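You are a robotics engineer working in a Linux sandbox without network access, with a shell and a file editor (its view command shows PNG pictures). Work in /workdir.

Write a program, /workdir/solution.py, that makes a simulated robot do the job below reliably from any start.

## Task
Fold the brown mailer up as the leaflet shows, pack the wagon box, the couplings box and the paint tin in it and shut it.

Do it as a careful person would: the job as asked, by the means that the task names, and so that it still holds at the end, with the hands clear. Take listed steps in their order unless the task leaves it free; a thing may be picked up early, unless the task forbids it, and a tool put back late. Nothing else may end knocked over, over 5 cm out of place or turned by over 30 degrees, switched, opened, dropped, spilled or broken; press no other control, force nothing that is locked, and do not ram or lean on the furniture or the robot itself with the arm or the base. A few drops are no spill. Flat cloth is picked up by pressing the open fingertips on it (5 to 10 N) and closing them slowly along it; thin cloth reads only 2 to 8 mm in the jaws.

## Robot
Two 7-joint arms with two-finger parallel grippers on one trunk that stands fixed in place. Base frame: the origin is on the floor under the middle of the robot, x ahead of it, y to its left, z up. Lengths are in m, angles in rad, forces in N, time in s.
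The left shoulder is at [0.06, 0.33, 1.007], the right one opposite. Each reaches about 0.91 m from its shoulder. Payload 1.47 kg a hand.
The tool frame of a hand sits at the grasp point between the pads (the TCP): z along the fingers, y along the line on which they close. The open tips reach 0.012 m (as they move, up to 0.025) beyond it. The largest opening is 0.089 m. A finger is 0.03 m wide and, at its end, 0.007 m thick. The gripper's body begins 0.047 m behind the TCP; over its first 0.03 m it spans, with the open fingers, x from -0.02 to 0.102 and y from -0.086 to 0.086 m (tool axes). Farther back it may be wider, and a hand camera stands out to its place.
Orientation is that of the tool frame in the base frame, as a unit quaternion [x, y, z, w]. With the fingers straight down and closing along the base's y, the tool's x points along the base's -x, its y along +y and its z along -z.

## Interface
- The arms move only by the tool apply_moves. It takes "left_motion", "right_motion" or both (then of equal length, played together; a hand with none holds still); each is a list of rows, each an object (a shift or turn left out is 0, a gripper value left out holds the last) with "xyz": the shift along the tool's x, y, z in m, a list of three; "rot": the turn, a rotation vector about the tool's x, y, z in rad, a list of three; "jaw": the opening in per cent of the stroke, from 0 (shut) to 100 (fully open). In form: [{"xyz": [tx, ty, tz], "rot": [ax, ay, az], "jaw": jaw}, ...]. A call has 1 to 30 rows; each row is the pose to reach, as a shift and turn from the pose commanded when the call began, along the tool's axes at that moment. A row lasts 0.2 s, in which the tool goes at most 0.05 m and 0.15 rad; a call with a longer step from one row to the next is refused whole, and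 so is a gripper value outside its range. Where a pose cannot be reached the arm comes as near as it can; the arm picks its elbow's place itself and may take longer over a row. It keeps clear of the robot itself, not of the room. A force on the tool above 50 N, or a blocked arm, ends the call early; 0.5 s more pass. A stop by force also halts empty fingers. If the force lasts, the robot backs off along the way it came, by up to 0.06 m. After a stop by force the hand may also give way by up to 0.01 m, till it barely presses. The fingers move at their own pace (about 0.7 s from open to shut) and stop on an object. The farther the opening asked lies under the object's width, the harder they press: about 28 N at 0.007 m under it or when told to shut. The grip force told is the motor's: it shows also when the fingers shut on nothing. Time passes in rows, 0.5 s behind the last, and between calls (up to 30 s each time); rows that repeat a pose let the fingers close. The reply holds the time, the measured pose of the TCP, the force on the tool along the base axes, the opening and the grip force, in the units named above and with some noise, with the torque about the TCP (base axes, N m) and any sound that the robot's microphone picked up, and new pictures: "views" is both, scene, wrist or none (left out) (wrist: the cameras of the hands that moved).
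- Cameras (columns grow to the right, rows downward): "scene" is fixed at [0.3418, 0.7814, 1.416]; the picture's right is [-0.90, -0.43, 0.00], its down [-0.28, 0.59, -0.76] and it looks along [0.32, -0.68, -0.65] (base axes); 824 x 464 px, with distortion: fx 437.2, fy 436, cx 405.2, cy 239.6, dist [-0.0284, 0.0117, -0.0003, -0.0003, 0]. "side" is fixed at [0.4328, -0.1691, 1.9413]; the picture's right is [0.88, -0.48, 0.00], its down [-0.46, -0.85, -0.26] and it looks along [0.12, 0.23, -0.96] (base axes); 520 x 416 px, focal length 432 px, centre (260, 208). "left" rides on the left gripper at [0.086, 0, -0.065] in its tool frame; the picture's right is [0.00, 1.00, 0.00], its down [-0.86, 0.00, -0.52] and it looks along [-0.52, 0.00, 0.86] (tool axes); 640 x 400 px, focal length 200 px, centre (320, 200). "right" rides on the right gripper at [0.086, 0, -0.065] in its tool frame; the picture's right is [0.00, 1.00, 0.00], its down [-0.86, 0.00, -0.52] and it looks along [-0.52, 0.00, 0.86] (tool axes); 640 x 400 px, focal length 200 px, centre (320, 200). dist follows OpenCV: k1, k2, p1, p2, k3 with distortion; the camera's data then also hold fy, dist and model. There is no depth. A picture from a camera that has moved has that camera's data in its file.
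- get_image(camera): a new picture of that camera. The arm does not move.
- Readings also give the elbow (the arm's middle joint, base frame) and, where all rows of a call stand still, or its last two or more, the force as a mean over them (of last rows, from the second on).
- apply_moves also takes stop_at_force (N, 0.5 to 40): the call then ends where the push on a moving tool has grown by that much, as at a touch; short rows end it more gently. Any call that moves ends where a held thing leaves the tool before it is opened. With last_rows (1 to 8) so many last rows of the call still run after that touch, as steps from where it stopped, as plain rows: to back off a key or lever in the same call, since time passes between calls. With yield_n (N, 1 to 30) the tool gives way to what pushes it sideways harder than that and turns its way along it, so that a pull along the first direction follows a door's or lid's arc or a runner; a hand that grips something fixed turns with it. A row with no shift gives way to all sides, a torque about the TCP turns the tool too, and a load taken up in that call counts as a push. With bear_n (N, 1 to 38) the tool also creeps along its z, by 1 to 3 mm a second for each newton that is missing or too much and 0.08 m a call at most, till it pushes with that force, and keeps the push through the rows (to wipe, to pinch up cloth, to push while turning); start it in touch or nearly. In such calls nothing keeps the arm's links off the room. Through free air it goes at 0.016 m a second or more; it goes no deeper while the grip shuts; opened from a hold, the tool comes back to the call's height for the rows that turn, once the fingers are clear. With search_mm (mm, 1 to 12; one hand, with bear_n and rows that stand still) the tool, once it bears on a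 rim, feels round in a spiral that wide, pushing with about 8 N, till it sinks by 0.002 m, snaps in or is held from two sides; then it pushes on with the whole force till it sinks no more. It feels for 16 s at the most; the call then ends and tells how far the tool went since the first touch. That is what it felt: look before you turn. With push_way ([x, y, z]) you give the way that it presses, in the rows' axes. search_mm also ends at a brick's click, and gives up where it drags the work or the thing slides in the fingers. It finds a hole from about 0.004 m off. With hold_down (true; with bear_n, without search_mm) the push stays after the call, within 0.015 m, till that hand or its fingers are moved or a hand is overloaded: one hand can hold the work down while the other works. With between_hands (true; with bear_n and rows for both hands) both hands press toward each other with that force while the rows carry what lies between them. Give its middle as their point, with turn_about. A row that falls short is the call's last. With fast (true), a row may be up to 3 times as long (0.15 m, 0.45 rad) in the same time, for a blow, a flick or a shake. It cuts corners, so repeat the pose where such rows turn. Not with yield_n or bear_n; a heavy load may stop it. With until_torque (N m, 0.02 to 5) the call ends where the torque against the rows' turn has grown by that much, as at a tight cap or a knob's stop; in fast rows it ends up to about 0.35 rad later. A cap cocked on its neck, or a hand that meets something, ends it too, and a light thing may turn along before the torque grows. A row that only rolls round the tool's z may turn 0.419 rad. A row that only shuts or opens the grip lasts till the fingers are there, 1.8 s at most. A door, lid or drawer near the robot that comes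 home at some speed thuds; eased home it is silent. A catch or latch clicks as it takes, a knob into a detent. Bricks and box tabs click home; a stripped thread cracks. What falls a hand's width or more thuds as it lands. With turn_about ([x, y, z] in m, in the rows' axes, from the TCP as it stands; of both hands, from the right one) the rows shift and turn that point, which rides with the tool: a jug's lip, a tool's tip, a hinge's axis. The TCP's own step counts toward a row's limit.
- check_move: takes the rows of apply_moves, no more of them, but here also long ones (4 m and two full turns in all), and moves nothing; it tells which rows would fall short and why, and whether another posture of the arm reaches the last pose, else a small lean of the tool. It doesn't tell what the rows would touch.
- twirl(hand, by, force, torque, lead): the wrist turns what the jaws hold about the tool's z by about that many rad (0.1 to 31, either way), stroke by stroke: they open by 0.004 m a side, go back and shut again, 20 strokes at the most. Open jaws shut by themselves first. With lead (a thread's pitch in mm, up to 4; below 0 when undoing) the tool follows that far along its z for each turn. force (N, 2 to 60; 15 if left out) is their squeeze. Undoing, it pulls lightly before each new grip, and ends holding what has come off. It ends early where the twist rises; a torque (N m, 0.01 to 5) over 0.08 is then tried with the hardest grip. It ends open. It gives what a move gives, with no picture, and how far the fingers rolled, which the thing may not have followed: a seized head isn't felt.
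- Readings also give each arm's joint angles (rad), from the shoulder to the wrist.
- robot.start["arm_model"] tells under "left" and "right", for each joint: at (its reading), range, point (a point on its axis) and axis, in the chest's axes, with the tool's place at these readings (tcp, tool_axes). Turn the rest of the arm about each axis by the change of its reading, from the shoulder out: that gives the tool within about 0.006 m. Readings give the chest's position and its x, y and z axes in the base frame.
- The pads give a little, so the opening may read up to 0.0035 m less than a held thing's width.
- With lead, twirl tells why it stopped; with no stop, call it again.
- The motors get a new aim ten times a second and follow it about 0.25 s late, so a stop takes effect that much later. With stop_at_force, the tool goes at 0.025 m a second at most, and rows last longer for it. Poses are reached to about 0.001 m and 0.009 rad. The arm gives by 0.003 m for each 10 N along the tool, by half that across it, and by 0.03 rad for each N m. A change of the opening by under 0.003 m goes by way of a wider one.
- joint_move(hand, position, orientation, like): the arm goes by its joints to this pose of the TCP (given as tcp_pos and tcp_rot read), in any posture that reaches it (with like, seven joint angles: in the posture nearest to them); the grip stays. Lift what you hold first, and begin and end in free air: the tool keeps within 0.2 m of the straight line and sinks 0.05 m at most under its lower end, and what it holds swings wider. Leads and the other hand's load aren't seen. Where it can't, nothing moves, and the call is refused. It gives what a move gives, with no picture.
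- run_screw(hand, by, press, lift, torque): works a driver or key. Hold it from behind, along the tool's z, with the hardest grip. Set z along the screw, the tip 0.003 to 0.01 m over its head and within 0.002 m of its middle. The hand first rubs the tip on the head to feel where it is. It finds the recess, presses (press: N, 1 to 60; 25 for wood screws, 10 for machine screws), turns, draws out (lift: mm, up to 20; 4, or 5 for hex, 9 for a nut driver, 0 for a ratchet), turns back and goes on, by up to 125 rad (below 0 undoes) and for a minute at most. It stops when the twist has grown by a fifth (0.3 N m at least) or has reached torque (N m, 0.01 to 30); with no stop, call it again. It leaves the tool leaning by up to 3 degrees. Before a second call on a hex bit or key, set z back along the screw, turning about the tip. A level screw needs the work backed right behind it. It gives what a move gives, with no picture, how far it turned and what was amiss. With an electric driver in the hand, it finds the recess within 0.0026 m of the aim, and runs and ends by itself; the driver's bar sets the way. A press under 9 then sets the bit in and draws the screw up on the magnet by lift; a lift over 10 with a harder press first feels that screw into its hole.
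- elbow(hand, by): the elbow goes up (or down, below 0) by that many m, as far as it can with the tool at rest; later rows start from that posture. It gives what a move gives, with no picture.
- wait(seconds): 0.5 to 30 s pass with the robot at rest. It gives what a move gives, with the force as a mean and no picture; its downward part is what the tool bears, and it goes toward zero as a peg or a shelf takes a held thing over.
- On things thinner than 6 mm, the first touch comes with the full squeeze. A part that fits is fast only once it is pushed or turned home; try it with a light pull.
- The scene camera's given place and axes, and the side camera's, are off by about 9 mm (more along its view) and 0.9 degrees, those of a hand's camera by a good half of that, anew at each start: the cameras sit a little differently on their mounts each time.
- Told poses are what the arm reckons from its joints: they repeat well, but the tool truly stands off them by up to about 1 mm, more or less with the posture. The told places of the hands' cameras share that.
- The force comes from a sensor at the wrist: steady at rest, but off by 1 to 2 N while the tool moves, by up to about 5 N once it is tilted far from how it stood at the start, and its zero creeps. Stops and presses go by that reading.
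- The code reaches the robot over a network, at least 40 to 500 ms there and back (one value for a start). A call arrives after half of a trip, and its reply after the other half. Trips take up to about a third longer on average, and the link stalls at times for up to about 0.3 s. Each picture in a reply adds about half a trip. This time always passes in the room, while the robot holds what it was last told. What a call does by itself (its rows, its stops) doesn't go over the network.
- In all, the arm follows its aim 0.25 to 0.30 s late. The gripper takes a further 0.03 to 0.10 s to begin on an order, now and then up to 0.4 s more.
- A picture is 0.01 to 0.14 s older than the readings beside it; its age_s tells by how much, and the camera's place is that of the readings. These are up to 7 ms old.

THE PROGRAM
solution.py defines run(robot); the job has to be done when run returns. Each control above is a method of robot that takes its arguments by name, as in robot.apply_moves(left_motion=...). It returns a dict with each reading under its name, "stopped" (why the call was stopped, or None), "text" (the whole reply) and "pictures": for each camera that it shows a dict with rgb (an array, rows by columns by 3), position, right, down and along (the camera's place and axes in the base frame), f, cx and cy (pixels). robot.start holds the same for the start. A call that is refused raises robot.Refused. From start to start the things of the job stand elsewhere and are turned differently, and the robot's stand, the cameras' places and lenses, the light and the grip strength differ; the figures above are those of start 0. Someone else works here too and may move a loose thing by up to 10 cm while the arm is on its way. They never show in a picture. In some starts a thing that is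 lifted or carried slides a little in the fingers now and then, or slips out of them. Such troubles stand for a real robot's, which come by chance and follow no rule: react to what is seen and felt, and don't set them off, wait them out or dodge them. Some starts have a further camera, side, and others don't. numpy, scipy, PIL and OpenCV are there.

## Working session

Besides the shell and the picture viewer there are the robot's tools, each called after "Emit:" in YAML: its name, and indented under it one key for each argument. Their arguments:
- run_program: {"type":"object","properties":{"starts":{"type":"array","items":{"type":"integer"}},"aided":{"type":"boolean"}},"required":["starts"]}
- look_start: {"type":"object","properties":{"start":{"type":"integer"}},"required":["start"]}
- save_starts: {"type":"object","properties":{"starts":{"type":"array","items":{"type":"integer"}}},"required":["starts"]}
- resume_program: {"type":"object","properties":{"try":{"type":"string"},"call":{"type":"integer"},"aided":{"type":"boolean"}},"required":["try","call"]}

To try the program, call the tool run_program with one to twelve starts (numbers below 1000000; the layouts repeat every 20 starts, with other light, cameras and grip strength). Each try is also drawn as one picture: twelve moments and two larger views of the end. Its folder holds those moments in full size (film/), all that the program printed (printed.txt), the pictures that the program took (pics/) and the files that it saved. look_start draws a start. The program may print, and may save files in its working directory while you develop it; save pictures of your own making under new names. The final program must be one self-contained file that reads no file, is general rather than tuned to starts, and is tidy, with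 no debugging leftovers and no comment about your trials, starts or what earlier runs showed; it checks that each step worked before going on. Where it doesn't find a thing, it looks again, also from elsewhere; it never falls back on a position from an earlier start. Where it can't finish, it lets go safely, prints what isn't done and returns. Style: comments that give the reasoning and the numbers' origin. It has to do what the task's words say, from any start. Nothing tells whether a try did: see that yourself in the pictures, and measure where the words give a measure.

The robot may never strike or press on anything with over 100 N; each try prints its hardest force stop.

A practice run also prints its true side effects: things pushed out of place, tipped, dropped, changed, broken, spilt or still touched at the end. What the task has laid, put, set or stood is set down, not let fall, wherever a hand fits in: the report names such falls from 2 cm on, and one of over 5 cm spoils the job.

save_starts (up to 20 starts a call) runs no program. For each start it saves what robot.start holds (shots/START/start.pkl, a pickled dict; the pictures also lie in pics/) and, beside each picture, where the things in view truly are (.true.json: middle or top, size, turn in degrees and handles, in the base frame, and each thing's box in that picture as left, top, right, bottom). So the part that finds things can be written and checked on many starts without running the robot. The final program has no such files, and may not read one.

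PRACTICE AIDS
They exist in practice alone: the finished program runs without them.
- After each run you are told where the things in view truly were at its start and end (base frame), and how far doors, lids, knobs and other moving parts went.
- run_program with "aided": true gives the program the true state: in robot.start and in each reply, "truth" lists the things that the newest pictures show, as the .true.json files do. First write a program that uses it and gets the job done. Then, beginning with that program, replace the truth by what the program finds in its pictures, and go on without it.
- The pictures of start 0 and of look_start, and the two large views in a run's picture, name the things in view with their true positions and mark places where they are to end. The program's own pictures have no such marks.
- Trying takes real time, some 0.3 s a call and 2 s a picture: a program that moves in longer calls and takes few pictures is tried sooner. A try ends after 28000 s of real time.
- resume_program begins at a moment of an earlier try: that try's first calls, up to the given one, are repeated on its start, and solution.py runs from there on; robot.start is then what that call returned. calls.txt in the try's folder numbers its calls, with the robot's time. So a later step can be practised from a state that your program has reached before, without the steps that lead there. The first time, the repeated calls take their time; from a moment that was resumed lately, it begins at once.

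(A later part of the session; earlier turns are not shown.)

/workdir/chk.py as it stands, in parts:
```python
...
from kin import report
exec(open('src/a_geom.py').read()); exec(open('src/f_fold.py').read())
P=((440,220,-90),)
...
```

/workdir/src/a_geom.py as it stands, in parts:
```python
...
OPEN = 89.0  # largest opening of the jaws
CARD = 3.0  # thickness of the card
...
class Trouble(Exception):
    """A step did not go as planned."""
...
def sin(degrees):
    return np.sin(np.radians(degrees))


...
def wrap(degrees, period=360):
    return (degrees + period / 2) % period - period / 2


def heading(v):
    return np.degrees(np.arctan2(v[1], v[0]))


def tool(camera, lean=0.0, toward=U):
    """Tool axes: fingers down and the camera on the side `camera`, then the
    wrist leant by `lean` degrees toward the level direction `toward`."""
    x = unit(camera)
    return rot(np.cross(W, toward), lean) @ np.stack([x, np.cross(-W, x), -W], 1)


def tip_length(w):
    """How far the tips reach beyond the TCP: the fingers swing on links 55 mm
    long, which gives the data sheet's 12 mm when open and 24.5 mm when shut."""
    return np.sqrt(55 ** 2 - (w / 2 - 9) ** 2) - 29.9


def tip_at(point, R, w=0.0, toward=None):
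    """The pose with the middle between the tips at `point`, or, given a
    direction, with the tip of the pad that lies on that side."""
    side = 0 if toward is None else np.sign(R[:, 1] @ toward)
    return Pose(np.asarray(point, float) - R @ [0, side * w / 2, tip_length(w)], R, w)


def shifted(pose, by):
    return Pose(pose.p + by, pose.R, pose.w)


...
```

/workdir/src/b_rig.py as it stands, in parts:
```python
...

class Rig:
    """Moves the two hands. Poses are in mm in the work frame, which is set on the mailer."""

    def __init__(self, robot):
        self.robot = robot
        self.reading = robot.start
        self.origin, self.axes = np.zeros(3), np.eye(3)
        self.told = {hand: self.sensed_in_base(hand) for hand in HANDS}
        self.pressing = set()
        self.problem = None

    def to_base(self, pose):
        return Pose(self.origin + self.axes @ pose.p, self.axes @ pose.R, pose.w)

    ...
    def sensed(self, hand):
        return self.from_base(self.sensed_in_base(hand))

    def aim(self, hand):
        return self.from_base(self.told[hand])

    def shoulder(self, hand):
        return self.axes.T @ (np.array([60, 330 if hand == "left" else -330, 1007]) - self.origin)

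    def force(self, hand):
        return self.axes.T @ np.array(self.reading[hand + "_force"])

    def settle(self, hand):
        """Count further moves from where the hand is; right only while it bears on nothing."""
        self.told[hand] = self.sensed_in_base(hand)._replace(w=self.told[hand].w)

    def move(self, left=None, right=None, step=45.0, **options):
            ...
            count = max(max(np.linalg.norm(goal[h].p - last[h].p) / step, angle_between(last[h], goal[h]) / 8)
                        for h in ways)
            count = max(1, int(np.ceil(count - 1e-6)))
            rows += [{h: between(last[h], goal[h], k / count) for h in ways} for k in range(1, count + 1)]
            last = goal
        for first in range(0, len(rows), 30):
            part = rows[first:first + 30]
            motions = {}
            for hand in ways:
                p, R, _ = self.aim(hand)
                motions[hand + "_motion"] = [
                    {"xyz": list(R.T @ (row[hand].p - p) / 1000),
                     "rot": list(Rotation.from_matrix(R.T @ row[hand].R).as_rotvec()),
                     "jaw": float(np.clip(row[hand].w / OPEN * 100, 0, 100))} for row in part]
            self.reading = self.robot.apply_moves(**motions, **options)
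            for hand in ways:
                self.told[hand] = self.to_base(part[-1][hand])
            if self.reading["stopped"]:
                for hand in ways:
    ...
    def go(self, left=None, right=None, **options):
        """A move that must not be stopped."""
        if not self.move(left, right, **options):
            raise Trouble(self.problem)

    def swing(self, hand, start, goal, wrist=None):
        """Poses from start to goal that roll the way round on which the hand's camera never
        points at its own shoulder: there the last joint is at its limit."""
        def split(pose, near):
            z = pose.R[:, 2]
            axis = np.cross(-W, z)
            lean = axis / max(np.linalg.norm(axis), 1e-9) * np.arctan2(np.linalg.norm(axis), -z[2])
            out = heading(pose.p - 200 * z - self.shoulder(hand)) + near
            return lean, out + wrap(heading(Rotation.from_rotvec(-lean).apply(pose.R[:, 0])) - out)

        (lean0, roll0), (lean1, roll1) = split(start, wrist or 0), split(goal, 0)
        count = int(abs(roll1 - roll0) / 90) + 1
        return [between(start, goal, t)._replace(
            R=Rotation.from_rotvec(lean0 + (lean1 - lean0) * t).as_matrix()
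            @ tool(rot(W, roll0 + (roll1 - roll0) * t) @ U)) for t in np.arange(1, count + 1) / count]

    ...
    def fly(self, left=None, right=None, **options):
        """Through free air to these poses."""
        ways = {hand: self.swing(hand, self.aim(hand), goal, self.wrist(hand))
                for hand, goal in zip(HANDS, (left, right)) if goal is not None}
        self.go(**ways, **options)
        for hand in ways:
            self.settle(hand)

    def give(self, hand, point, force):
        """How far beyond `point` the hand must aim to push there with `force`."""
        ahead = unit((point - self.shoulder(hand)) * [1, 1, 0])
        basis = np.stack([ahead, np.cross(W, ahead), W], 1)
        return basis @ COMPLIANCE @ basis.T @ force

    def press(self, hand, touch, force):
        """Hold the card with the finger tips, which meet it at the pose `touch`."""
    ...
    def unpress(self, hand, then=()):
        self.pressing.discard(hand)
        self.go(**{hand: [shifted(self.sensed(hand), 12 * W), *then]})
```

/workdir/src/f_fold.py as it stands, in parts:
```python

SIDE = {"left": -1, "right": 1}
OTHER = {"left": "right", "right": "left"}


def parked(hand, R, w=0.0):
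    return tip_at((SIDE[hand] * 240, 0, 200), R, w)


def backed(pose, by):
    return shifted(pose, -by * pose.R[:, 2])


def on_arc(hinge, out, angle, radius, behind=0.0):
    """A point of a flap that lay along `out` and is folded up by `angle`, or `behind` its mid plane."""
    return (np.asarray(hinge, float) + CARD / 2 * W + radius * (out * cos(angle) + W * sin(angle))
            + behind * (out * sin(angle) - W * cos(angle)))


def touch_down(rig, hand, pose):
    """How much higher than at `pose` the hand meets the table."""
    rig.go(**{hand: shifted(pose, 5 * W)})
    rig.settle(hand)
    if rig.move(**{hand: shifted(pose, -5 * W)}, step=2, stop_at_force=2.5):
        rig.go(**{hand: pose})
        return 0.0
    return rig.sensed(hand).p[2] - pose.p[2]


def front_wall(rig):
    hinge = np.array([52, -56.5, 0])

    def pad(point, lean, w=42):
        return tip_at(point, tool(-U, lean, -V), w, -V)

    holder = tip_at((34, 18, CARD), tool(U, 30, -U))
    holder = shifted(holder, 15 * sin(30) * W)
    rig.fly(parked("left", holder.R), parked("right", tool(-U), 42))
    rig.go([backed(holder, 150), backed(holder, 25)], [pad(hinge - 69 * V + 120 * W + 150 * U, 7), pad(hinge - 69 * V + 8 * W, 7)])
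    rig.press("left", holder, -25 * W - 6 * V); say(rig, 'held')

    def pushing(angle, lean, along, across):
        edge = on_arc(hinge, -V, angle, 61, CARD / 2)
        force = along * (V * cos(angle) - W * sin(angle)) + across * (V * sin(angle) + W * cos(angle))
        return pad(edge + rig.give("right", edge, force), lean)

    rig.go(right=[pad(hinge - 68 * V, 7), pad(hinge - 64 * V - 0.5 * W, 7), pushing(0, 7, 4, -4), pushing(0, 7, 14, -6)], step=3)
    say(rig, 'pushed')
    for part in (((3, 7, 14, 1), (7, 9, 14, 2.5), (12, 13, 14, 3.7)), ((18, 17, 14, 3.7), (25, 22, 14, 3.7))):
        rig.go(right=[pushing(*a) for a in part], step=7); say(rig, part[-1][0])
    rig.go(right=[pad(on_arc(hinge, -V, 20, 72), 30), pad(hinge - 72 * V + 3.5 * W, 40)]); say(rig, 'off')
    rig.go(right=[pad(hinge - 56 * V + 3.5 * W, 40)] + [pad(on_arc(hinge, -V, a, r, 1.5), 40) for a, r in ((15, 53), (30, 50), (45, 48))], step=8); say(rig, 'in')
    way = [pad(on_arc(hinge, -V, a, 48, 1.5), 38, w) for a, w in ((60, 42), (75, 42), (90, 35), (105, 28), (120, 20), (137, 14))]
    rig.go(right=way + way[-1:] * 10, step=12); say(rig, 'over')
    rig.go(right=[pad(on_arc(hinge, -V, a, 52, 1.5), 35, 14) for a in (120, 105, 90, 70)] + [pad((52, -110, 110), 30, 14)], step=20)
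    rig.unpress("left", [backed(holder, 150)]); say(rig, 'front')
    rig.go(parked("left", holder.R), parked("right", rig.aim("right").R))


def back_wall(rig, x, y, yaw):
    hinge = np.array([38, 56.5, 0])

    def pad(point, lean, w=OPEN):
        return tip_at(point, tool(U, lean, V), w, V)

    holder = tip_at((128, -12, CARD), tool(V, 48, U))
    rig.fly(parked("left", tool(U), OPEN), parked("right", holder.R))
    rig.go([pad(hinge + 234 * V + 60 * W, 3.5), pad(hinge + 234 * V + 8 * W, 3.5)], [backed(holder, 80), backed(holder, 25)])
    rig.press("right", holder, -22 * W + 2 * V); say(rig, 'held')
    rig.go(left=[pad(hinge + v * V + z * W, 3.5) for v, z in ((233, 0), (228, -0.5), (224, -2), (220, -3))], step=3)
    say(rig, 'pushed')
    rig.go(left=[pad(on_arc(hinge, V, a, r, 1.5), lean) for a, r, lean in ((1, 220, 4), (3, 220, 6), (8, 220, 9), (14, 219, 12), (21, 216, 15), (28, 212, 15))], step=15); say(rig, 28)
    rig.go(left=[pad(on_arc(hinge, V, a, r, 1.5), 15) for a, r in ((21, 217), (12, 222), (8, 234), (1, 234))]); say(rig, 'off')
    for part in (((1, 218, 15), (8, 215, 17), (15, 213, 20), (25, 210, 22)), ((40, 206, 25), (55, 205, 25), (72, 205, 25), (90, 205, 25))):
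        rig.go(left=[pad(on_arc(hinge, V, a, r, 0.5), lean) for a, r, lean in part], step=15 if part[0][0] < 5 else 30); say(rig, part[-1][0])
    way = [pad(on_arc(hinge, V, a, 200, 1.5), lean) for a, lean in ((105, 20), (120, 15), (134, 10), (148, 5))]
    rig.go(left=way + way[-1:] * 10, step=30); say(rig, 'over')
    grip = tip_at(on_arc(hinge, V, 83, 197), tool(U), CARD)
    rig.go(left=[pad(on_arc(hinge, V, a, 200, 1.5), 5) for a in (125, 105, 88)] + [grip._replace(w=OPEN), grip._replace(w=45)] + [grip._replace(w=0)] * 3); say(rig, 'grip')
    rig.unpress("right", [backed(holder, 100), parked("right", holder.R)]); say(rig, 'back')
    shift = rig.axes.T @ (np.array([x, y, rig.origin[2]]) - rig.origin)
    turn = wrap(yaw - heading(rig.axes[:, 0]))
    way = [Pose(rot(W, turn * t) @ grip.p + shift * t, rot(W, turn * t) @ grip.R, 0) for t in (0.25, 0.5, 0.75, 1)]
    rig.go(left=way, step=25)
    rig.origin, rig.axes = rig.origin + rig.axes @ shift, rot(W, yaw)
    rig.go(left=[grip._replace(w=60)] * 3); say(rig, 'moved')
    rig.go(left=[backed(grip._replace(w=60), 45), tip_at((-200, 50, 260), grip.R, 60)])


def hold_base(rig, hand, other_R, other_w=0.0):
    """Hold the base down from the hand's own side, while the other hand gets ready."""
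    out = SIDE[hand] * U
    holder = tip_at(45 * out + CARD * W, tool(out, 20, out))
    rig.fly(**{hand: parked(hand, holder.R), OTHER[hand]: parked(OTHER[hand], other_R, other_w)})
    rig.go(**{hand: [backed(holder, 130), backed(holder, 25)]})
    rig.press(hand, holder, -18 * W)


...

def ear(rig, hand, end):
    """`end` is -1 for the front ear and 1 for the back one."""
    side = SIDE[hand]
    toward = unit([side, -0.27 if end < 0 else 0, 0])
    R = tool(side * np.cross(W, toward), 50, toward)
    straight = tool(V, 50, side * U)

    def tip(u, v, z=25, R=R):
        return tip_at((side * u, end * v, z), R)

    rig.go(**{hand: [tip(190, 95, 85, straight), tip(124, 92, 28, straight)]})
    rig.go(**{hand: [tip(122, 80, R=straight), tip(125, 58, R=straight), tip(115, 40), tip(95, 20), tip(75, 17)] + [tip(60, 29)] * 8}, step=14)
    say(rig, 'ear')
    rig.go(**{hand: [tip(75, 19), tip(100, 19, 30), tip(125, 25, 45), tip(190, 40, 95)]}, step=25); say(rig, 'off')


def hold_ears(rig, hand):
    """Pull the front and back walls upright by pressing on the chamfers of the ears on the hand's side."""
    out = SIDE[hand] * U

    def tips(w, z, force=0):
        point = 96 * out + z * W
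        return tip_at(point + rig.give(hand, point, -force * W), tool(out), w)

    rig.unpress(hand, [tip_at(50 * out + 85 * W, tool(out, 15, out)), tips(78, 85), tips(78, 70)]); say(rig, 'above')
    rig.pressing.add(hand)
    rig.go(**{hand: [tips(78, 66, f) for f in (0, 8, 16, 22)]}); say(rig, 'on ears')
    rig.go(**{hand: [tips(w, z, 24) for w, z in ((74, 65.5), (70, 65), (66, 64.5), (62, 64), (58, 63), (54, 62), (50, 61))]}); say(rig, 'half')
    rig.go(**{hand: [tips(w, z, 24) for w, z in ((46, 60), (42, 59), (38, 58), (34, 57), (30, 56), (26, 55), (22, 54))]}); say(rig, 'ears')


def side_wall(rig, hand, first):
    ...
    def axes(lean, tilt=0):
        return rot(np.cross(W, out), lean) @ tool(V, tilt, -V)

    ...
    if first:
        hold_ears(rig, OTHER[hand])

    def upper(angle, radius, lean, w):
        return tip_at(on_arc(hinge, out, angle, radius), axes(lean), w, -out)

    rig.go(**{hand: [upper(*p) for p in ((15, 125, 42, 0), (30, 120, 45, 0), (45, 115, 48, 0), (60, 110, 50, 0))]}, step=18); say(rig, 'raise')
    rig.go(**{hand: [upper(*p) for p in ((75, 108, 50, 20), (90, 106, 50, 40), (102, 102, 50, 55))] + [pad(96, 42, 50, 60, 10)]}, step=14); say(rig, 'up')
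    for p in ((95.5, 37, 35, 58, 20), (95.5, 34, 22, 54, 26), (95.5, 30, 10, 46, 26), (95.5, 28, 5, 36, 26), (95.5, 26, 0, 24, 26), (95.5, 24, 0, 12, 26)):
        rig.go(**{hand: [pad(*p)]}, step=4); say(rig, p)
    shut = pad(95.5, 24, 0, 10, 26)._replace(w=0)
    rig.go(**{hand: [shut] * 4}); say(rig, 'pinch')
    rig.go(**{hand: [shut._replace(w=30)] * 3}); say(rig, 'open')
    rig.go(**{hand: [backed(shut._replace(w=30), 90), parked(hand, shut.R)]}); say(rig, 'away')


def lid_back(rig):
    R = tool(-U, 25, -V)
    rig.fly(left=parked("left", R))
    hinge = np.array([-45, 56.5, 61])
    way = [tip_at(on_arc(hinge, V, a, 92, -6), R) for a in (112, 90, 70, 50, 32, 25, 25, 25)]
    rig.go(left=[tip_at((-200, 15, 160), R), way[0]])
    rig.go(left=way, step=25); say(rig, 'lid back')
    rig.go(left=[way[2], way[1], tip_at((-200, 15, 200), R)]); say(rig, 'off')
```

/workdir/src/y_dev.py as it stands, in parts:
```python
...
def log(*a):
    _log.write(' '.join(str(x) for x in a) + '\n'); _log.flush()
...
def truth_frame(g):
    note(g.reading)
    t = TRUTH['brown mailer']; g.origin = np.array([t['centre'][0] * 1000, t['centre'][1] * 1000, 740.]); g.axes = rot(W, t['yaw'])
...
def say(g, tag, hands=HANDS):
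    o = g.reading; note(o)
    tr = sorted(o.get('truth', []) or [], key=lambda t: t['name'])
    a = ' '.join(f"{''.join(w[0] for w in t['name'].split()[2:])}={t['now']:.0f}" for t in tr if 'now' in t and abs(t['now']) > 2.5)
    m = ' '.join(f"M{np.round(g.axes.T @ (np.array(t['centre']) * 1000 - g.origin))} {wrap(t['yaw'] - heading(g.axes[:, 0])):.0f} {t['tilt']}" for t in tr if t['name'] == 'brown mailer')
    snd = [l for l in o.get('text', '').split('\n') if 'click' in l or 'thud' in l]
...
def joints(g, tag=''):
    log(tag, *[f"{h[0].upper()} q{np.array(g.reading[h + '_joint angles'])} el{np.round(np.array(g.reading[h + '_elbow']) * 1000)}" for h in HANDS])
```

```bash
cd /workdir && python3 - <<'E'
s=open('src/b_rig.py').read()
i=s.index('    def swing('); j=s.index('    def give(')
s=s[:i]+'''    def ready(self, hand, pose):
        """Through free air to a pose with the fingers about down, in the arm's plain posture: elbow
        up, wrist straight. Left to itself an arm drifts into postures with a joint at its end."""
        p, R, _ = self.to_base(pose)
        sign = SIDE[hand]
        out = heading(p - SHOULDER[hand])
        like = np.array([sign * np.radians(out), 0, 0, 2, 0, 1.2, -sign * np.radians(wrap(heading(R[:, 0]) - out))])
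        off = np.abs(self.reading[hand + "_joint angles"] - like)
        if max(off[0], off[2], off[4], off[6] / 2) < 0.6 and self.reading[hand + "_joint angles"][5] > 0.2:
            self.go(**{hand: pose._replace(w=self.aim(hand).w)})
        else:
            self.reading = self.robot.joint_move(hand=hand, position=list(p / 1000), like=list(like),
                                                 orientation=list(Rotation.from_matrix(R).as_quat()))
            if self.reading["stopped"]:
                self.settle(hand)
                raise Trouble(self.reading["stopped"])
        self.settle(hand)

'''+s[j:]
s=s.replace('''np.array([60, 330 if hand == "left" else -330, 1007])''','SHOULDER[hand]')
s=s.replace('''            for hand in ways:
                self.told[hand] = self.to_base(part[-1][hand])
''','''            heard(self.reading)
            for hand in ways:
                self.told[hand] = self.to_base(part[-1][hand])
''')
s=s.replace('''\n\nclass Rig:''','''
SHOULDER = {"left": np.array([60, 330, 1007]), "right": np.array([60, -330, 1007])}
SIDE = {"left": -1, "right": 1}
OTHER = {"left": "right", "right": "left"}


class Rig:''')
open('src/b_rig.py','w').write(s)

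s=open('src/f_fold.py').read()
s=s.replace('''SIDE = {"left": -1, "right": 1}
OTHER = {"left": "right", "right": "left"}


def parked(hand, R, w=0.0):
    return tip_at((SIDE[hand] * 240, 0, 200), R, w)
''','''
def parked(hand, R, w=0.0):
    return tip_at((SIDE[hand] * 260, -20, 220), R, w)


def ready(rig, **cameras):
    """Bring hands to their waiting places beside the mailer, each with its camera on the given side."""
    for hand, camera in cameras.items():
        rig.ready(hand, parked(hand, tool(camera)))


def leave(rig, hand, by):
    """Draw back along the fingers and go to the waiting place; the jaws stay as they are."""
    pose = rig.aim(hand)
    if hand in rig.pressing:
        rig.pressing.discard(hand)
        pose = shifted(rig.sensed(hand)._replace(w=pose.w), 8 * W)
    rig.go(**{hand: [pose, backed(pose, by), parked(hand, pose.R, pose.w)]})
''')
i=s.index('def touch_down'); j=s.index('def front_wall'); s=s[:i]+s[j:]
s=s.replace('''    rig.fly(parked("left", holder.R), parked("right", tool(-U), 42))''','''    ready(rig, left=U, right=-U)''')
s=s.replace('''    rig.unpress("left", [backed(holder, 150)]); say(rig, 'front')
    rig.go(parked("left", holder.R), parked("right", rig.aim("right").R))''','''    leave(rig, "right", 30)
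    leave(rig, "left", 150); say(rig, 'front')''')
s=s.replace('''    rig.fly(parked("left", tool(U), OPEN), parked("right", holder.R))''','''    ready(rig, left=U, right=V)''')
s=s.replace('''    rig.unpress("right", [backed(holder, 100), parked("right", holder.R)]); say(rig, 'back')''','''    leave(rig, "right", 100); say(rig, 'back')''')
i=s.index('def hold_base'); j=s.index('def ear(')
s=s[:i]+'''def hold_base(rig, hand, u=45, lean=20):
    """Hold the base down from the hand's own side."""
    out = SIDE[hand] * U
    holder = tip_at(u * out + (CARD + 15 * sin(lean)) * W, tool(out, lean, out))
    rig.go(**{hand: [backed(holder, 150), backed(holder, 25)]})
    rig.press(hand, holder, -20 * W)


'''+s[j:]
s=s.replace('''        point = 96 * out + z * W
''','''        point = 96 * out + (z - 6) * W
''').replace("tips(78, 85), tips(78, 70)]","tips(78, 91), tips(78, 76)]").replace("for f in (0, 8, 16, 22)","for f in (0, 8, 16)").replace("tips(w, z, 24)","tips(w, z, 20)")
i=s.index("    for p in ((95.5, 37"); j=s.index('def lid_back')
s=s[:i]+'''    rig.go(**{hand: [pad(*p) for p in ((95.5, 37, 35, 58, 20), (95.5, 34, 22, 54, 20), (95.5, 28, 10, 48, 20), (95.5, 22, 3, 42, 18), (95.5, 16, 0, 36, 15),
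                                       (95.5, 13, 0, 28, 15), (95.5, 12, 0, 20, 15), (95.5, 12, 0, 14, 15))]}, step=5); say(rig, 'low')
    shut = pad(95, 13, 0, 10, 15)._replace(w=0)
    rig.go(**{hand: [shut] * 4}); say(rig, 'pinch'); log(rig.sensed(hand).w)
    rig.go(**{hand: [shut._replace(w=30)] * 3}); say(rig, 'open')
    top = tip_at(88 * out - 5 * V + 68 * W, axes(0, 15))
    rig.go(**{hand: [backed(shut._replace(w=30), 70)] * 2 + [backed(top, 14)] * 2})
    rig.go(**{hand: [top, shifted(top, rig.give(hand, top.p, -22 * W))]}, step=3); say(rig, 'seat')
    rig.go(**{hand: backed(top, 30)})
    leave(rig, hand, 30); say(rig, 'away')


'''+s[j:]
s=s.replace('''    rig.fly(left=parked("left", R))''','''    ready(rig, left=-U)''')
open('src/f_fold.py','w').write(s)
E
cat >> src/y_dev.py <<'E'
def heard(o):
    l = [l for l in o.get('text', '').split('\n') if l and not l.startswith(('left_', 'right_', 'time', 'chest', 'truth', 'left joints', 'right joints', 'stopped'))]
    if l: log('HEARD', l, [k for k in o if not k.startswith(('left_', 'right_', 'chest'))])
E
cat > exp.py <<'E'
@guarded
def run(g):
    g=Rig(g); truth_frame(g)
    ready(g,left=-U,right=V); joints(g); hold_base(g,'left')
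    side_wall(g,'right',True); leave(g,'left',60); truth_frame(g); say(g,'END')
    ready(g,left=V,right=U); joints(g); hold_base(g,'right',30,15)
    side_wall(g,'left',False); leave(g,'right',130); truth_frame(g); say(g,'END')
E
./mk
```

```text
built
13:58:08
```

Emit:
resume_program:
  try: "035_start7"
  call: 55
  aided: true

```text
start 7: the program ran to its end; ended at 264 s after 42 calls; force stops 0; side effects: mailer is still touched; mailer left inner is still touched; picture: runs/038_start7/film.png
truly, at the start (base frame, m): brown mailer middle [0.361, 0.179, 0.741], turned -74.0 degrees; wagon box middle [0.565, -0.185, 0.761], turned 157.0 degrees; brown mailer inside top [0.365, 0.18, 0.743], turned -74.0 degrees; couplings box middle [0.592, -0.109, 0.756], turned 146.0 degrees; paint tin middle [0.643, -0.051, 0.761], turned 153.0 degrees; brown mailer back wall middle [0.445, 0.203, 0.741], turned to -0.0 degrees (shut 90.0, open 0.0); brown mailer left back ear middle [0.412, 0.313, 0.741], turned to 0.0 degrees (shut 90.0, open 0.0); brown mailer lid middle [0.527, 0.226, 0.741], turned to -0.0 degrees (shut 90.0, open 0.0); brown mailer left outer wall middle [0.327, 0.298, 0.741], turned to -0.0 degrees (shut 90.0, open 0.0); brown mailer right back ear middle [0.475, 0.092, 0.741], turned to 0.0 degrees (shut 90.0, open 0.0); brown mailer right inner wall middle [0.413, -0.005, 0.741], turned to 0.0 degrees (shut 90.0, open 0.0); brown mailer front wall middle [0.278, 0.155, 0.741], turned to 0.0 degrees (shut 90.0, open 0.0); brown mailer left lid wing middle [0.499, 0.327, 0.741], turned to 0.0 degrees (shut 90.0, open 0.0); brown mailer right outer wall middle [0.395, 0.059, 0.741], turned to -0.0 degrees (shut 90.0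, open 0.0); goods board middle [0.599, -0.118, 0.743], turned 153.0 degrees; brown mailer left wall top middle [0.318, 0.331, 0.741], turned to 0.0 degrees (shut 90.0, open 0.0)
truly, at the end (base frame, m): brown mailer middle [0.437, 0.228, 0.741], turned -88.0 degrees; wagon box middle [0.565, -0.185, 0.761], turned 157.0 degrees; brown mailer inside top [0.441, 0.228, 0.743], turned -88.0 degrees; couplings box middle [0.592, -0.109, 0.756], turned 146.0 degrees; paint tin middle [0.643, -0.051, 0.761], turned 153.0 degrees; brown mailer left inner wall middle [0.435, 0.308, 0.806], turned to 85.0 degrees (shut 90.0, open 0.0); brown mailer left wall top middle [0.434, 0.338, 0.803], turned to 23.7 degrees (shut 90.0, open 0.0); brown mailer left front ear middle [0.392, 0.319, 0.777], turned to 85.0 degrees (shut 90.0, open 0.0); brown mailer right front ear middle [0.397, 0.133, 0.777], turned to 80.6 degrees (shut 90.0, open 0.0); brown mailer left outer wall middle [0.434, 0.33, 0.771], turned to 73.2 degrees (shut 90.0, open 0.0); brown mailer right back ear middle [0.487, 0.134, 0.779], turned to 79.0 degrees (shut 90.0, open 0.0); brown mailer front wall middle [0.371, 0.226, 0.77], turned to 70.9 degrees (shut 90.0, open 0.0); brown mailer right outer wall middle [0.44, 0.105, 0.749], turned to 14.5 degrees (shut 90.0, open 0.0); brown mailer left back ear middle [0.482, 0.317, 0.779], turned to 93.3 degrees (shut 90.0, open 0.0); brown mailer back wall middle [0.507, 0.23, 0.769], turned to 63.5 degrees (shut 90.0, open 0.0); brown mailer right wall top middle [0.441, 0.072, 0.758], turned to 6.1 degrees (shut 90.0, open 0.0)
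truly, parts that move: brown mailer back wall turns from 90 (shut) to 0 (open) degrees: -0 at the start, -0 to 80.7 on the way, 63.5 at the end; brown mailer left back ear turns from 90 (shut) to 0 (open) degrees: 0 at the start, 0 to 95.6 on the way, 93.3 at the end; brown mailer lid turns from 90 (shut) to 0 (open) degrees: -0 at the start, -0 to 10.3 on the way, 7.8 at the end; brown mailer left outer wall turns from 90 (shut) to 0 (open) degrees: -0 at the start, -0 to 90.7 on the way, 73.2 at the end; brown mailer right back ear turns from 90 (shut) to 0 (open) degrees: 0 at the start, 0 to 79.4 on the way, 79 at the end; brown mailer right inner wall turns from 90 (shut) to 0 (open) degrees: 0 at the start, 0 to 9.7 on the way, 1.4 at the end; brown mailer front wall turns from 90 (shut) to 0 (open) degrees: 0 at the start, 0 to 92.4 on the way, 70.9 at the end; brown mailer left lid wing turns from 90 (shut) to 0 (open) degrees: 0 at the start, -0.9 to 0 on the way, -0.9 at the end
```

```bash
cd /workdir && ./lg | cut -c1-250
```

```text
runs/038_start7
 L q[-0.2 -0.3 -0.2 2.3 -0.1 1.1 1.2] el[25 332 1303] R q[0.8 0 -0.1 2 0 1.1 0.7] el[93 -305 1302]
pushed t=165 L e[0 5 11] F[0 -3 23] w0 R e[5 1 3] F[9 -2 8] w89 | bw=65 fw=70 lbe=80 lfe=85 rbe=79 rfe=81 M[0 0 1] 0 0
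curl t=171 L e[-1 5 11] F[0 -2 24] w0 | bw=65 fw=70 lbe=80 lfe=85 rbe=79 riw=8 row=66 rwt=15 M[-1 0 1] 0 0
off t=173 L e[-1 5 11] F[-1 -3 24] w0 | bw=65 fw=70 lbe=80 lfe=85 l=10 row=30 rwt=7 M[-1 0 1] 0 0
above t=176 | bw=64 fw=70 lbe=80 lfe=85 l=10 rwt=7 M[0 -1 1] 0 0
on ears t=178 L e[1 2 4] F[0 0 7] w79 | bw=76 fw=81 lbe=80 lfe=85 l=7 rwt=7 M[0 -1 1] 0 0
half t=191 L e[0 1 4] F[0 -1 9] w50 | bw=81 fw=91 lbe=80 lfe=85 l=7 rwt=7 M[0 -1 1] 0 0
ears t=195 L e[0 2 4] F[-1 1 6] w23 | bw=66 fw=92 lbe=79 lfe=86 row=4 rwt=6 M[0 1 1] 0 0
raise t=198 L e[0 2 4] F[0 1 6] w23 | fw=92 lbe=79 lfe=86 rbe=79 rfe=79 rwt=6 M[0 1 2] 0 0
up t=200 L e[0 2 3] F[0 1 5] w23 | fw=92 lbe=79 lfe=87 rbe=79 rfe=81 row=6 rwt=6 M[-1 1 1] 0 0
low t=204 L e[0 2 3] F[0 1 4] w23 | fw=92 lbe=79 lfe=88 rbe=79 rfe=87 row=11 rwt=6 M[-2 1 1] 1 0
pinch t=206 L e[0 1 3] F[0 1 4] w23 | fw=92 lbe=78 lfe=86 rbe=79 rfe=88 row=12 rwt=6 M[1 1 2] 2 0
3.0
open t=208 L e[0 1 3] F[0 1 4] w23 | fw=92 lbe=78 lfe=85 rbe=79 rfe=86 row=12 rwt=6 M[1 1 1] 2 0
seat t=213 L e[0 1 3] F[0 1 4] w23 R e[-1 1 3] F[-1 1 3] w0 | fw=92 lbe=78 lfe=85 rbe=79 rfe=87 row=12 rwt=6 M[1 0 1] 2 0
away t=216 L e[0 1 3] F[-1 1 5] w23 | bw=64 fw=92 lbe=77 lfe=84 l=8 rbe=79 rfe=87 M[1 -1 1] 2 0
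END t=219 | lbe=77 lfe=84 rbe=79 rfe=81 row=12 rwt=6 M[0 0 1] 0 0
 L q[-0.4 -0.3 0 2.3 0 1.1 -0.4] el[19 314 1301] R q[0.5 0 0.2 2 0 1.1 2.2] el[95 -301 1301]
pushed t=240 L e[-5 1 3] F[-12 -1 5] w89 R e[-3 5 14] F[3 0 18] w0 | bw=63 fw=75 lbe=77 lfe=84 rbe=79 rfe=81 row=12 rwt=6 M[2 0 1] 0 0
curl t=246 L e[0 -1 1] F[-2 0 0] w89 R e[-2 5 14] F[3 -1 18] w0 | bw=63 fw=75 lbe=77 lfe=84 liw=16 lwt=44 rbe=79 rfe=81 row=13 rwt=6 M[3 0 1] 0 0
off t=249 R e[-2 5 14] F[3 -1 19] w0 | bw=63 fw=75 lfe=84 liw=5 low=19 lwt=19 l=8 rbe=79 rfe=81 row=13 rwt=6 M[3 0 1] 0 0
raise t=251 R e[-2 5 14] F[2 0 18] w0 | bw=63 fw=75 lbe=77 lfe=84 liw=10 low=43 lwt=32 rbe=79 rfe=81 row=13 rwt=6 M[3 0 1] 0 0
up t=254 L e[1 0 1] F[0 -1 2] w60 R e[-2 5 14] F[2 0 18] w0 | bw=63 fw=74 lbe=96 lfe=95 liw=15 low=91 lwt=43 rbe=79 rfe=81 row=13 M[3 0 1] 0 0
low t=259 L e[7 5 6] F[13 3 11] w61 R e[-6 2 14] F[-4 -1 16] w0 | bw=64 fw=71 lbe=89 lfe=89 liw=112 low=90 lwt=21 rbe=79 rfe=81 row=14 rwt=6 M[-11 -4 1] 0 0
pinch t=261 L e[7 4 6] F[13 4 10] w61 R e[-7 2 14] F[-4 -1 16] w0 | bw=64 fw=71 lbe=89 lfe=89 liw=110 low=89 lwt=24 rbe=79 rfe=81 row=14 rwt=6 M[-12 -5 1] 0 0
61.1
open t=263 L e[7 4 6] F[2 0 -1] w61 R e[-7 2 14] F[-4 -1 16] w0 | bw=64 fw=71 lbe=89 lfe=89 liw=110 low=89 lwt=24 rbe=79 rfe=81 row=14 rwt=6 M[-12 -5 1] 0 0
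TROUBLE stopped in row 3 (left hand): the held thing left the tool
14:02:11
```

View /workdir/runs/038_start7/film.png

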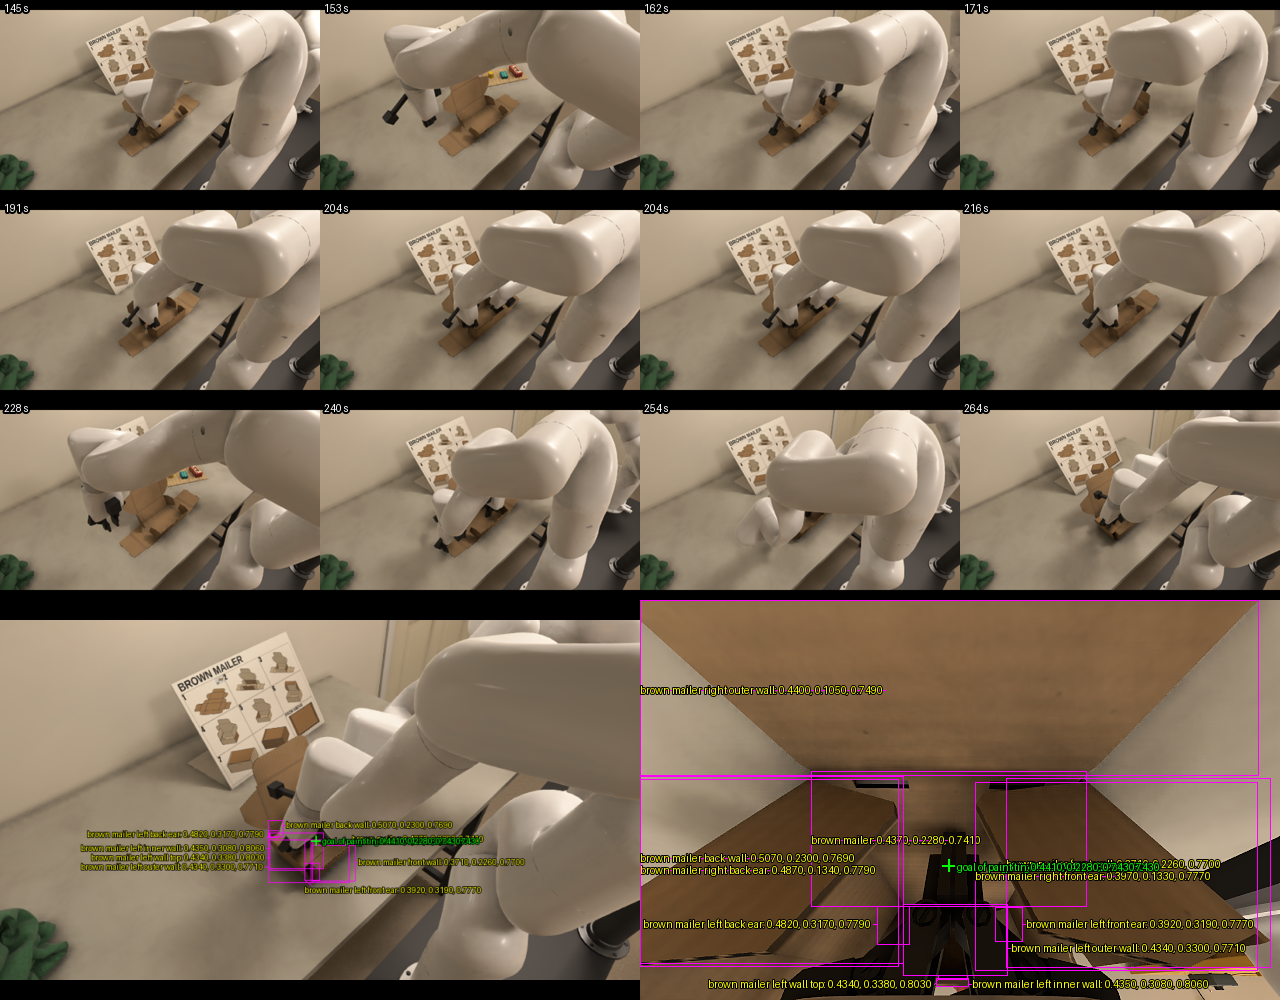

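```bash
cd /workdir && cat >> src/y_dev.py <<'E'
def snap(g, cam, name):
    o = g.robot.get_image(camera=cam); c = o['pictures'][cam]
    cv2.imwrite(name + '.png', c['rgb'][:, :, ::-1]); return o
E
cat > exp.py <<'E'
@guarded
def run(g):
    g=rig=Rig(g); truth_frame(g)
    ready(g,left=-U,right=U)
    g.go(right=[tip_at((100,-10,160),tool(U,35,U),OPEN),tip_at((20,-10,80),tool(U,40,U),OPEN)])
    hand='left'; out=-U
    def tips(w, z):
        return tip_at(96 * out + z * W, tool(out), w)
    g.go(left=[tips(78,120),tips(78,72)]); g.settle('left'); snap(g,'right','s0')
    for i,(w,z) in enumerate(((78,66),(78,62),(78,58),(78,54),(78,48),(60,46),(44,42))):
        g.go(left=[tips(w,z)]*2); o=snap(g,'right','s%d'%(i+1)); g.reading['truth']=o['truth']; say(g,(w,z)); log(g.sensed('left').p[2]-tip_length(g.sensed('left').w), g.force('left'), g.reading['left_wrist_torque'])
    snap(g,'left','sl')
E
./mk
```

```text
built
14:03:43
```

Emit:
resume_program:
  try: "035_start7"
  call: 55
  aided: true

```text
start 7: the program ran to its end; ended at 175 s after 18 calls; force stops 0; side effects: mailer left front ear is still touched; mailer left back ear is still touched; picture: runs/039_start7/film.png
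truly, at the start (base frame, m): brown mailer middle [0.361, 0.179, 0.741], turned -74.0 degrees; wagon box middle [0.565, -0.185, 0.761], turned 157.0 degrees; brown mailer inside top [0.365, 0.18, 0.743], turned -74.0 degrees; couplings box middle [0.592, -0.109, 0.756], turned 146.0 degrees; paint tin middle [0.643, -0.051, 0.761], turned 153.0 degrees; brown mailer back wall middle [0.445, 0.203, 0.741], turned to -0.0 degrees (shut 90.0, open 0.0); brown mailer left back ear middle [0.412, 0.313, 0.741], turned to 0.0 degrees (shut 90.0, open 0.0); brown mailer lid middle [0.527, 0.226, 0.741], turned to -0.0 degrees (shut 90.0, open 0.0); brown mailer left outer wall middle [0.327, 0.298, 0.741], turned to -0.0 degrees (shut 90.0, open 0.0); brown mailer right back ear middle [0.475, 0.092, 0.741], turned to 0.0 degrees (shut 90.0, open 0.0); brown mailer right inner wall middle [0.413, -0.005, 0.741], turned to 0.0 degrees (shut 90.0, open 0.0); brown mailer front wall middle [0.278, 0.155, 0.741], turned to 0.0 degrees (shut 90.0, open 0.0); brown mailer left lid wing middle [0.499, 0.327, 0.741], turned to 0.0 degrees (shut 90.0, open 0.0); brown mailer right outer wall middle [0.395, 0.059, 0.741], turned to -0.0 degrees (shut 90.0, open 0.0); goods board middle [0.599, -0.118, 0.743], turned 153.0 degrees; brown mailer left wall top middle [0.318, 0.331, 0.741], turned to 0.0 degrees (shut 90.0, open 0.0)
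truly, at the end (base frame, m): brown mailer middle [0.441, 0.219, 0.741], turned -88.0 degrees; wagon box middle [0.565, -0.185, 0.761], turned 157.0 degrees; brown mailer inside top [0.445, 0.22, 0.743], turned -88.0 degrees; couplings box middle [0.592, -0.109, 0.756], turned 146.0 degrees; paint tin middle [0.643, -0.051, 0.761], turned 153.0 degrees; brown mailer left back ear middle [0.476, 0.315, 0.775], turned to 79.2 degrees (shut 90.0, open 0.0); brown mailer left front ear middle [0.405, 0.311, 0.771], turned to 83.2 degrees (shut 90.0, open 0.0); brown mailer left outer wall middle [0.436, 0.343, 0.742], turned to 0.1 degrees (shut 90.0, open 0.0); brown mailer front wall middle [0.384, 0.217, 0.772], turned to 89.5 degrees (shut 90.0, open 0.0); brown mailer left lid wing middle [0.513, 0.327, 0.856], turned to -1.5 degrees (shut 90.0, open 0.0); brown mailer right front ear middle [0.412, 0.124, 0.771], turned to 80.9 degrees (shut 90.0, open 0.0); brown mailer left wall top middle [0.435, 0.377, 0.742], turned to 0.0 degrees (shut 90.0, open 0.0); brown mailer lid middle [0.516, 0.222, 0.856], turned to 7.2 degrees (shut 90.0, open 0.0); brown mailer back wall middle [0.504, 0.222, 0.771], turned to 77.2 degrees (shut 90.0, open 0.0); brown mailer right back ear middle [0.483, 0.126, 0.775], turned to 79.4 degrees (shut 90.0, open 0.0); brown mailer left inner wall middle [0.433, 0.41, 0.742], turned to -0.0 degrees (shut 90.0, open 0.0)
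truly, parts that move: brown mailer back wall turns from 90 (shut) to 0 (open) degrees: -0 at the start, -0 to 78.7 on the way, 77.2 at the end; brown mailer left back ear turns from 90 (shut) to 0 (open) degrees: 0 at the start, 0 to 80.6 on the way, 79.2 at the end; brown mailer lid turns from 90 (shut) to 0 (open) degrees: -0 at the start, -0 to 10.3 on the way, 7.2 at the end; brown mailer left outer wall turns from 90 (shut) to 0 (open) degrees: -0 at the start, -0 to 0.1 on the way, 0.1 at the end; brown mailer right back ear turns from 90 (shut) to 0 (open) degrees: 0 at the start, 0 to 79.4 on the way, 79.4 at the end; brown mailer right inner wall turns from 90 (shut) to 0 (open) degrees: 0 at the start, 0 to 0 on the way, -0 at the end; brown mailer front wall turns from 90 (shut) to 0 (open) degrees: 0 at the start, 0 to 91.6 on the way, 89.5 at the end; brown mailer left lid wing turns from 90 (shut) to 0 (open) degrees: 0 at the start, -1.5 to 0 on the way, -1.5 at the end
```

```bash
cd /workdir && ./lg | cut -c1-250; cat > tile.py <<'E'
import sys,cv2,numpy as np
# tile.py out cols crop(x0,y0,x1,y1|-) scale files...
out,cols,crop,sc=sys.argv[1],int(sys.argv[2]),sys.argv[3],float(sys.argv[4]); ims=[]
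for f in sys.argv[5:]:
    im=cv2.imread(f)
    if crop!='-': x0,y0,x1,y1=map(int,crop.split(',')); im=im[y0:y1,x0:x1]
    im=cv2.resize(im,None,fx=sc,fy=sc,interpolation=cv2.INTER_CUBIC if sc>1 else cv2.INTER_AREA)
    im=(255*(im/255.)**0.7).astype(np.uint8)
    cv2.putText(im,f.split('/')[-1][:-4],(3,14),0,0.5,(0,255,0)); ims.append(im)
h=max(i.shape[0] for i in ims); w=max(i.shape[1] for i in ims)
ims=[np.pad(i,((0,h-i.shape[0]),(0,w-i.shape[1]),(0,0))) for i in ims]
while len(ims)%cols: ims.append(ims[0]*0)
cv2.imwrite(out,np.vstack([np.hstack(ims[i:i+cols]) for i in range(0,len(ims),cols)]))
E
d=runs/$(ls runs | tail -1); python3 tile.py pics/t.png 2 200,100,440,260 2.4 $d/s0.png $d/s2.png $d/s5.png $d/s7.png
```

```text
runs/039_start7
(78, 66) t=162 | bw=65 fw=70 lbe=80 lfe=85 l=10 rbe=79 rfe=81 M[0 0 1] 0 0
66.23485591035234 [0.3 -0.2 0.1] [0.06, -0.03, 0.0]
(78, 62) t=164 L e[0 1 2] F[0 0 4] w78 | bw=64 fw=71 lbe=80 lfe=85 l=10 rbe=79 rfe=81 M[0 0 1] 0 0
64.03305535496189 [-0.2 -0.4 3.8] [-0.01, -0.04, 0.0]
(78, 58) t=166 L e[0 2 4] F[0 0 6] w79 | bw=68 fw=75 lbe=80 lfe=85 l=10 rbe=79 rfe=81 M[0 0 1] 0 0
62.098358891610886 [0 0.1 6.4] [-0.02, 0.0, 0.02]
(78, 54) t=168 L e[-1 3 4] F[0 0 7] w79 | bw=74 fw=82 lbe=80 lfe=85 l=8 rbe=79 rfe=81 M[0 0 1] 0 0
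57.7650788153835 [-0.1 0.2 6.6] [0.01, -0.06, 0.0]
(78, 48) t=170 L e[0 4 6] F[0 1 9] w80 | bw=76 fw=87 lbe=80 lfe=85 rbe=79 rfe=81 M[0 0 2] 0 0
54.13465605540846 [0 0.9 9] [0.0, -0.21, 0.02]
(60, 46) t=172 L e[-1 3 4] F[-1 1 8] w58 | bw=79 fw=92 lbe=81 lfe=84 l=3 rbe=79 rfe=81 M[0 1 1] 0 0
49.46354040413037 [-1.1 0.8 7.5] [-0.03, -0.05, -0.01]
TROUBLE stopped in row 2 (left hand): the held thing left the tool
14:05:12[ WARN:0@0.079] global loadsave.cpp:275 findDecoder imread_('runs/039_start7/s7.png'): can't open/read file: check file path/integrity
Traceback (most recent call last):
  File "/workdir/tile.py", line 6, in <module>
    if crop!='-': x0,y0,x1,y1=map(int,crop.split(',')); im=im[y0:y1,x0:x1]
                                                           ~~^^^^^^^^^^^^^
TypeError: 'NoneType' object is not subscriptable
```

View /workdir/pics/t.png

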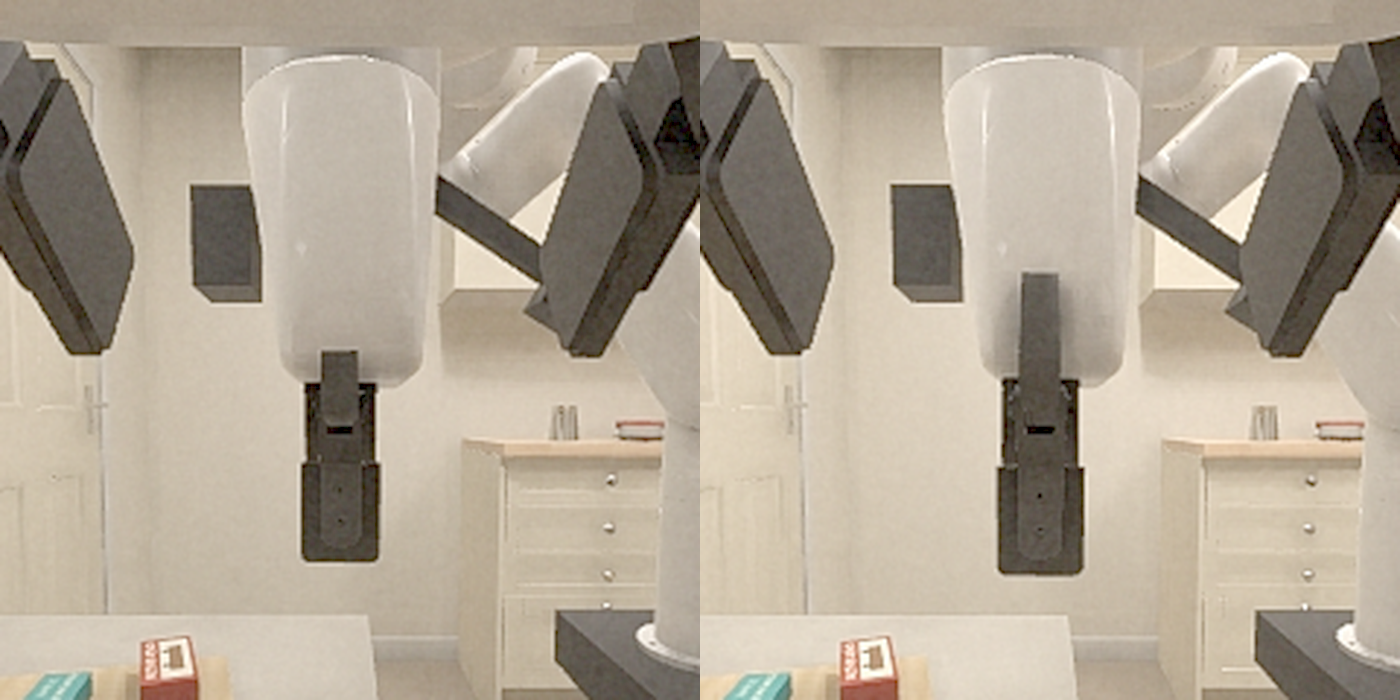

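```bash
cd /workdir && d=runs/039_start7; python3 tile.py pics/t.png 2 200,100,440,260 2.4 $d/s0.png $d/s3.png $d/s5.png $d/s6.png
```

```text
(no output)
```

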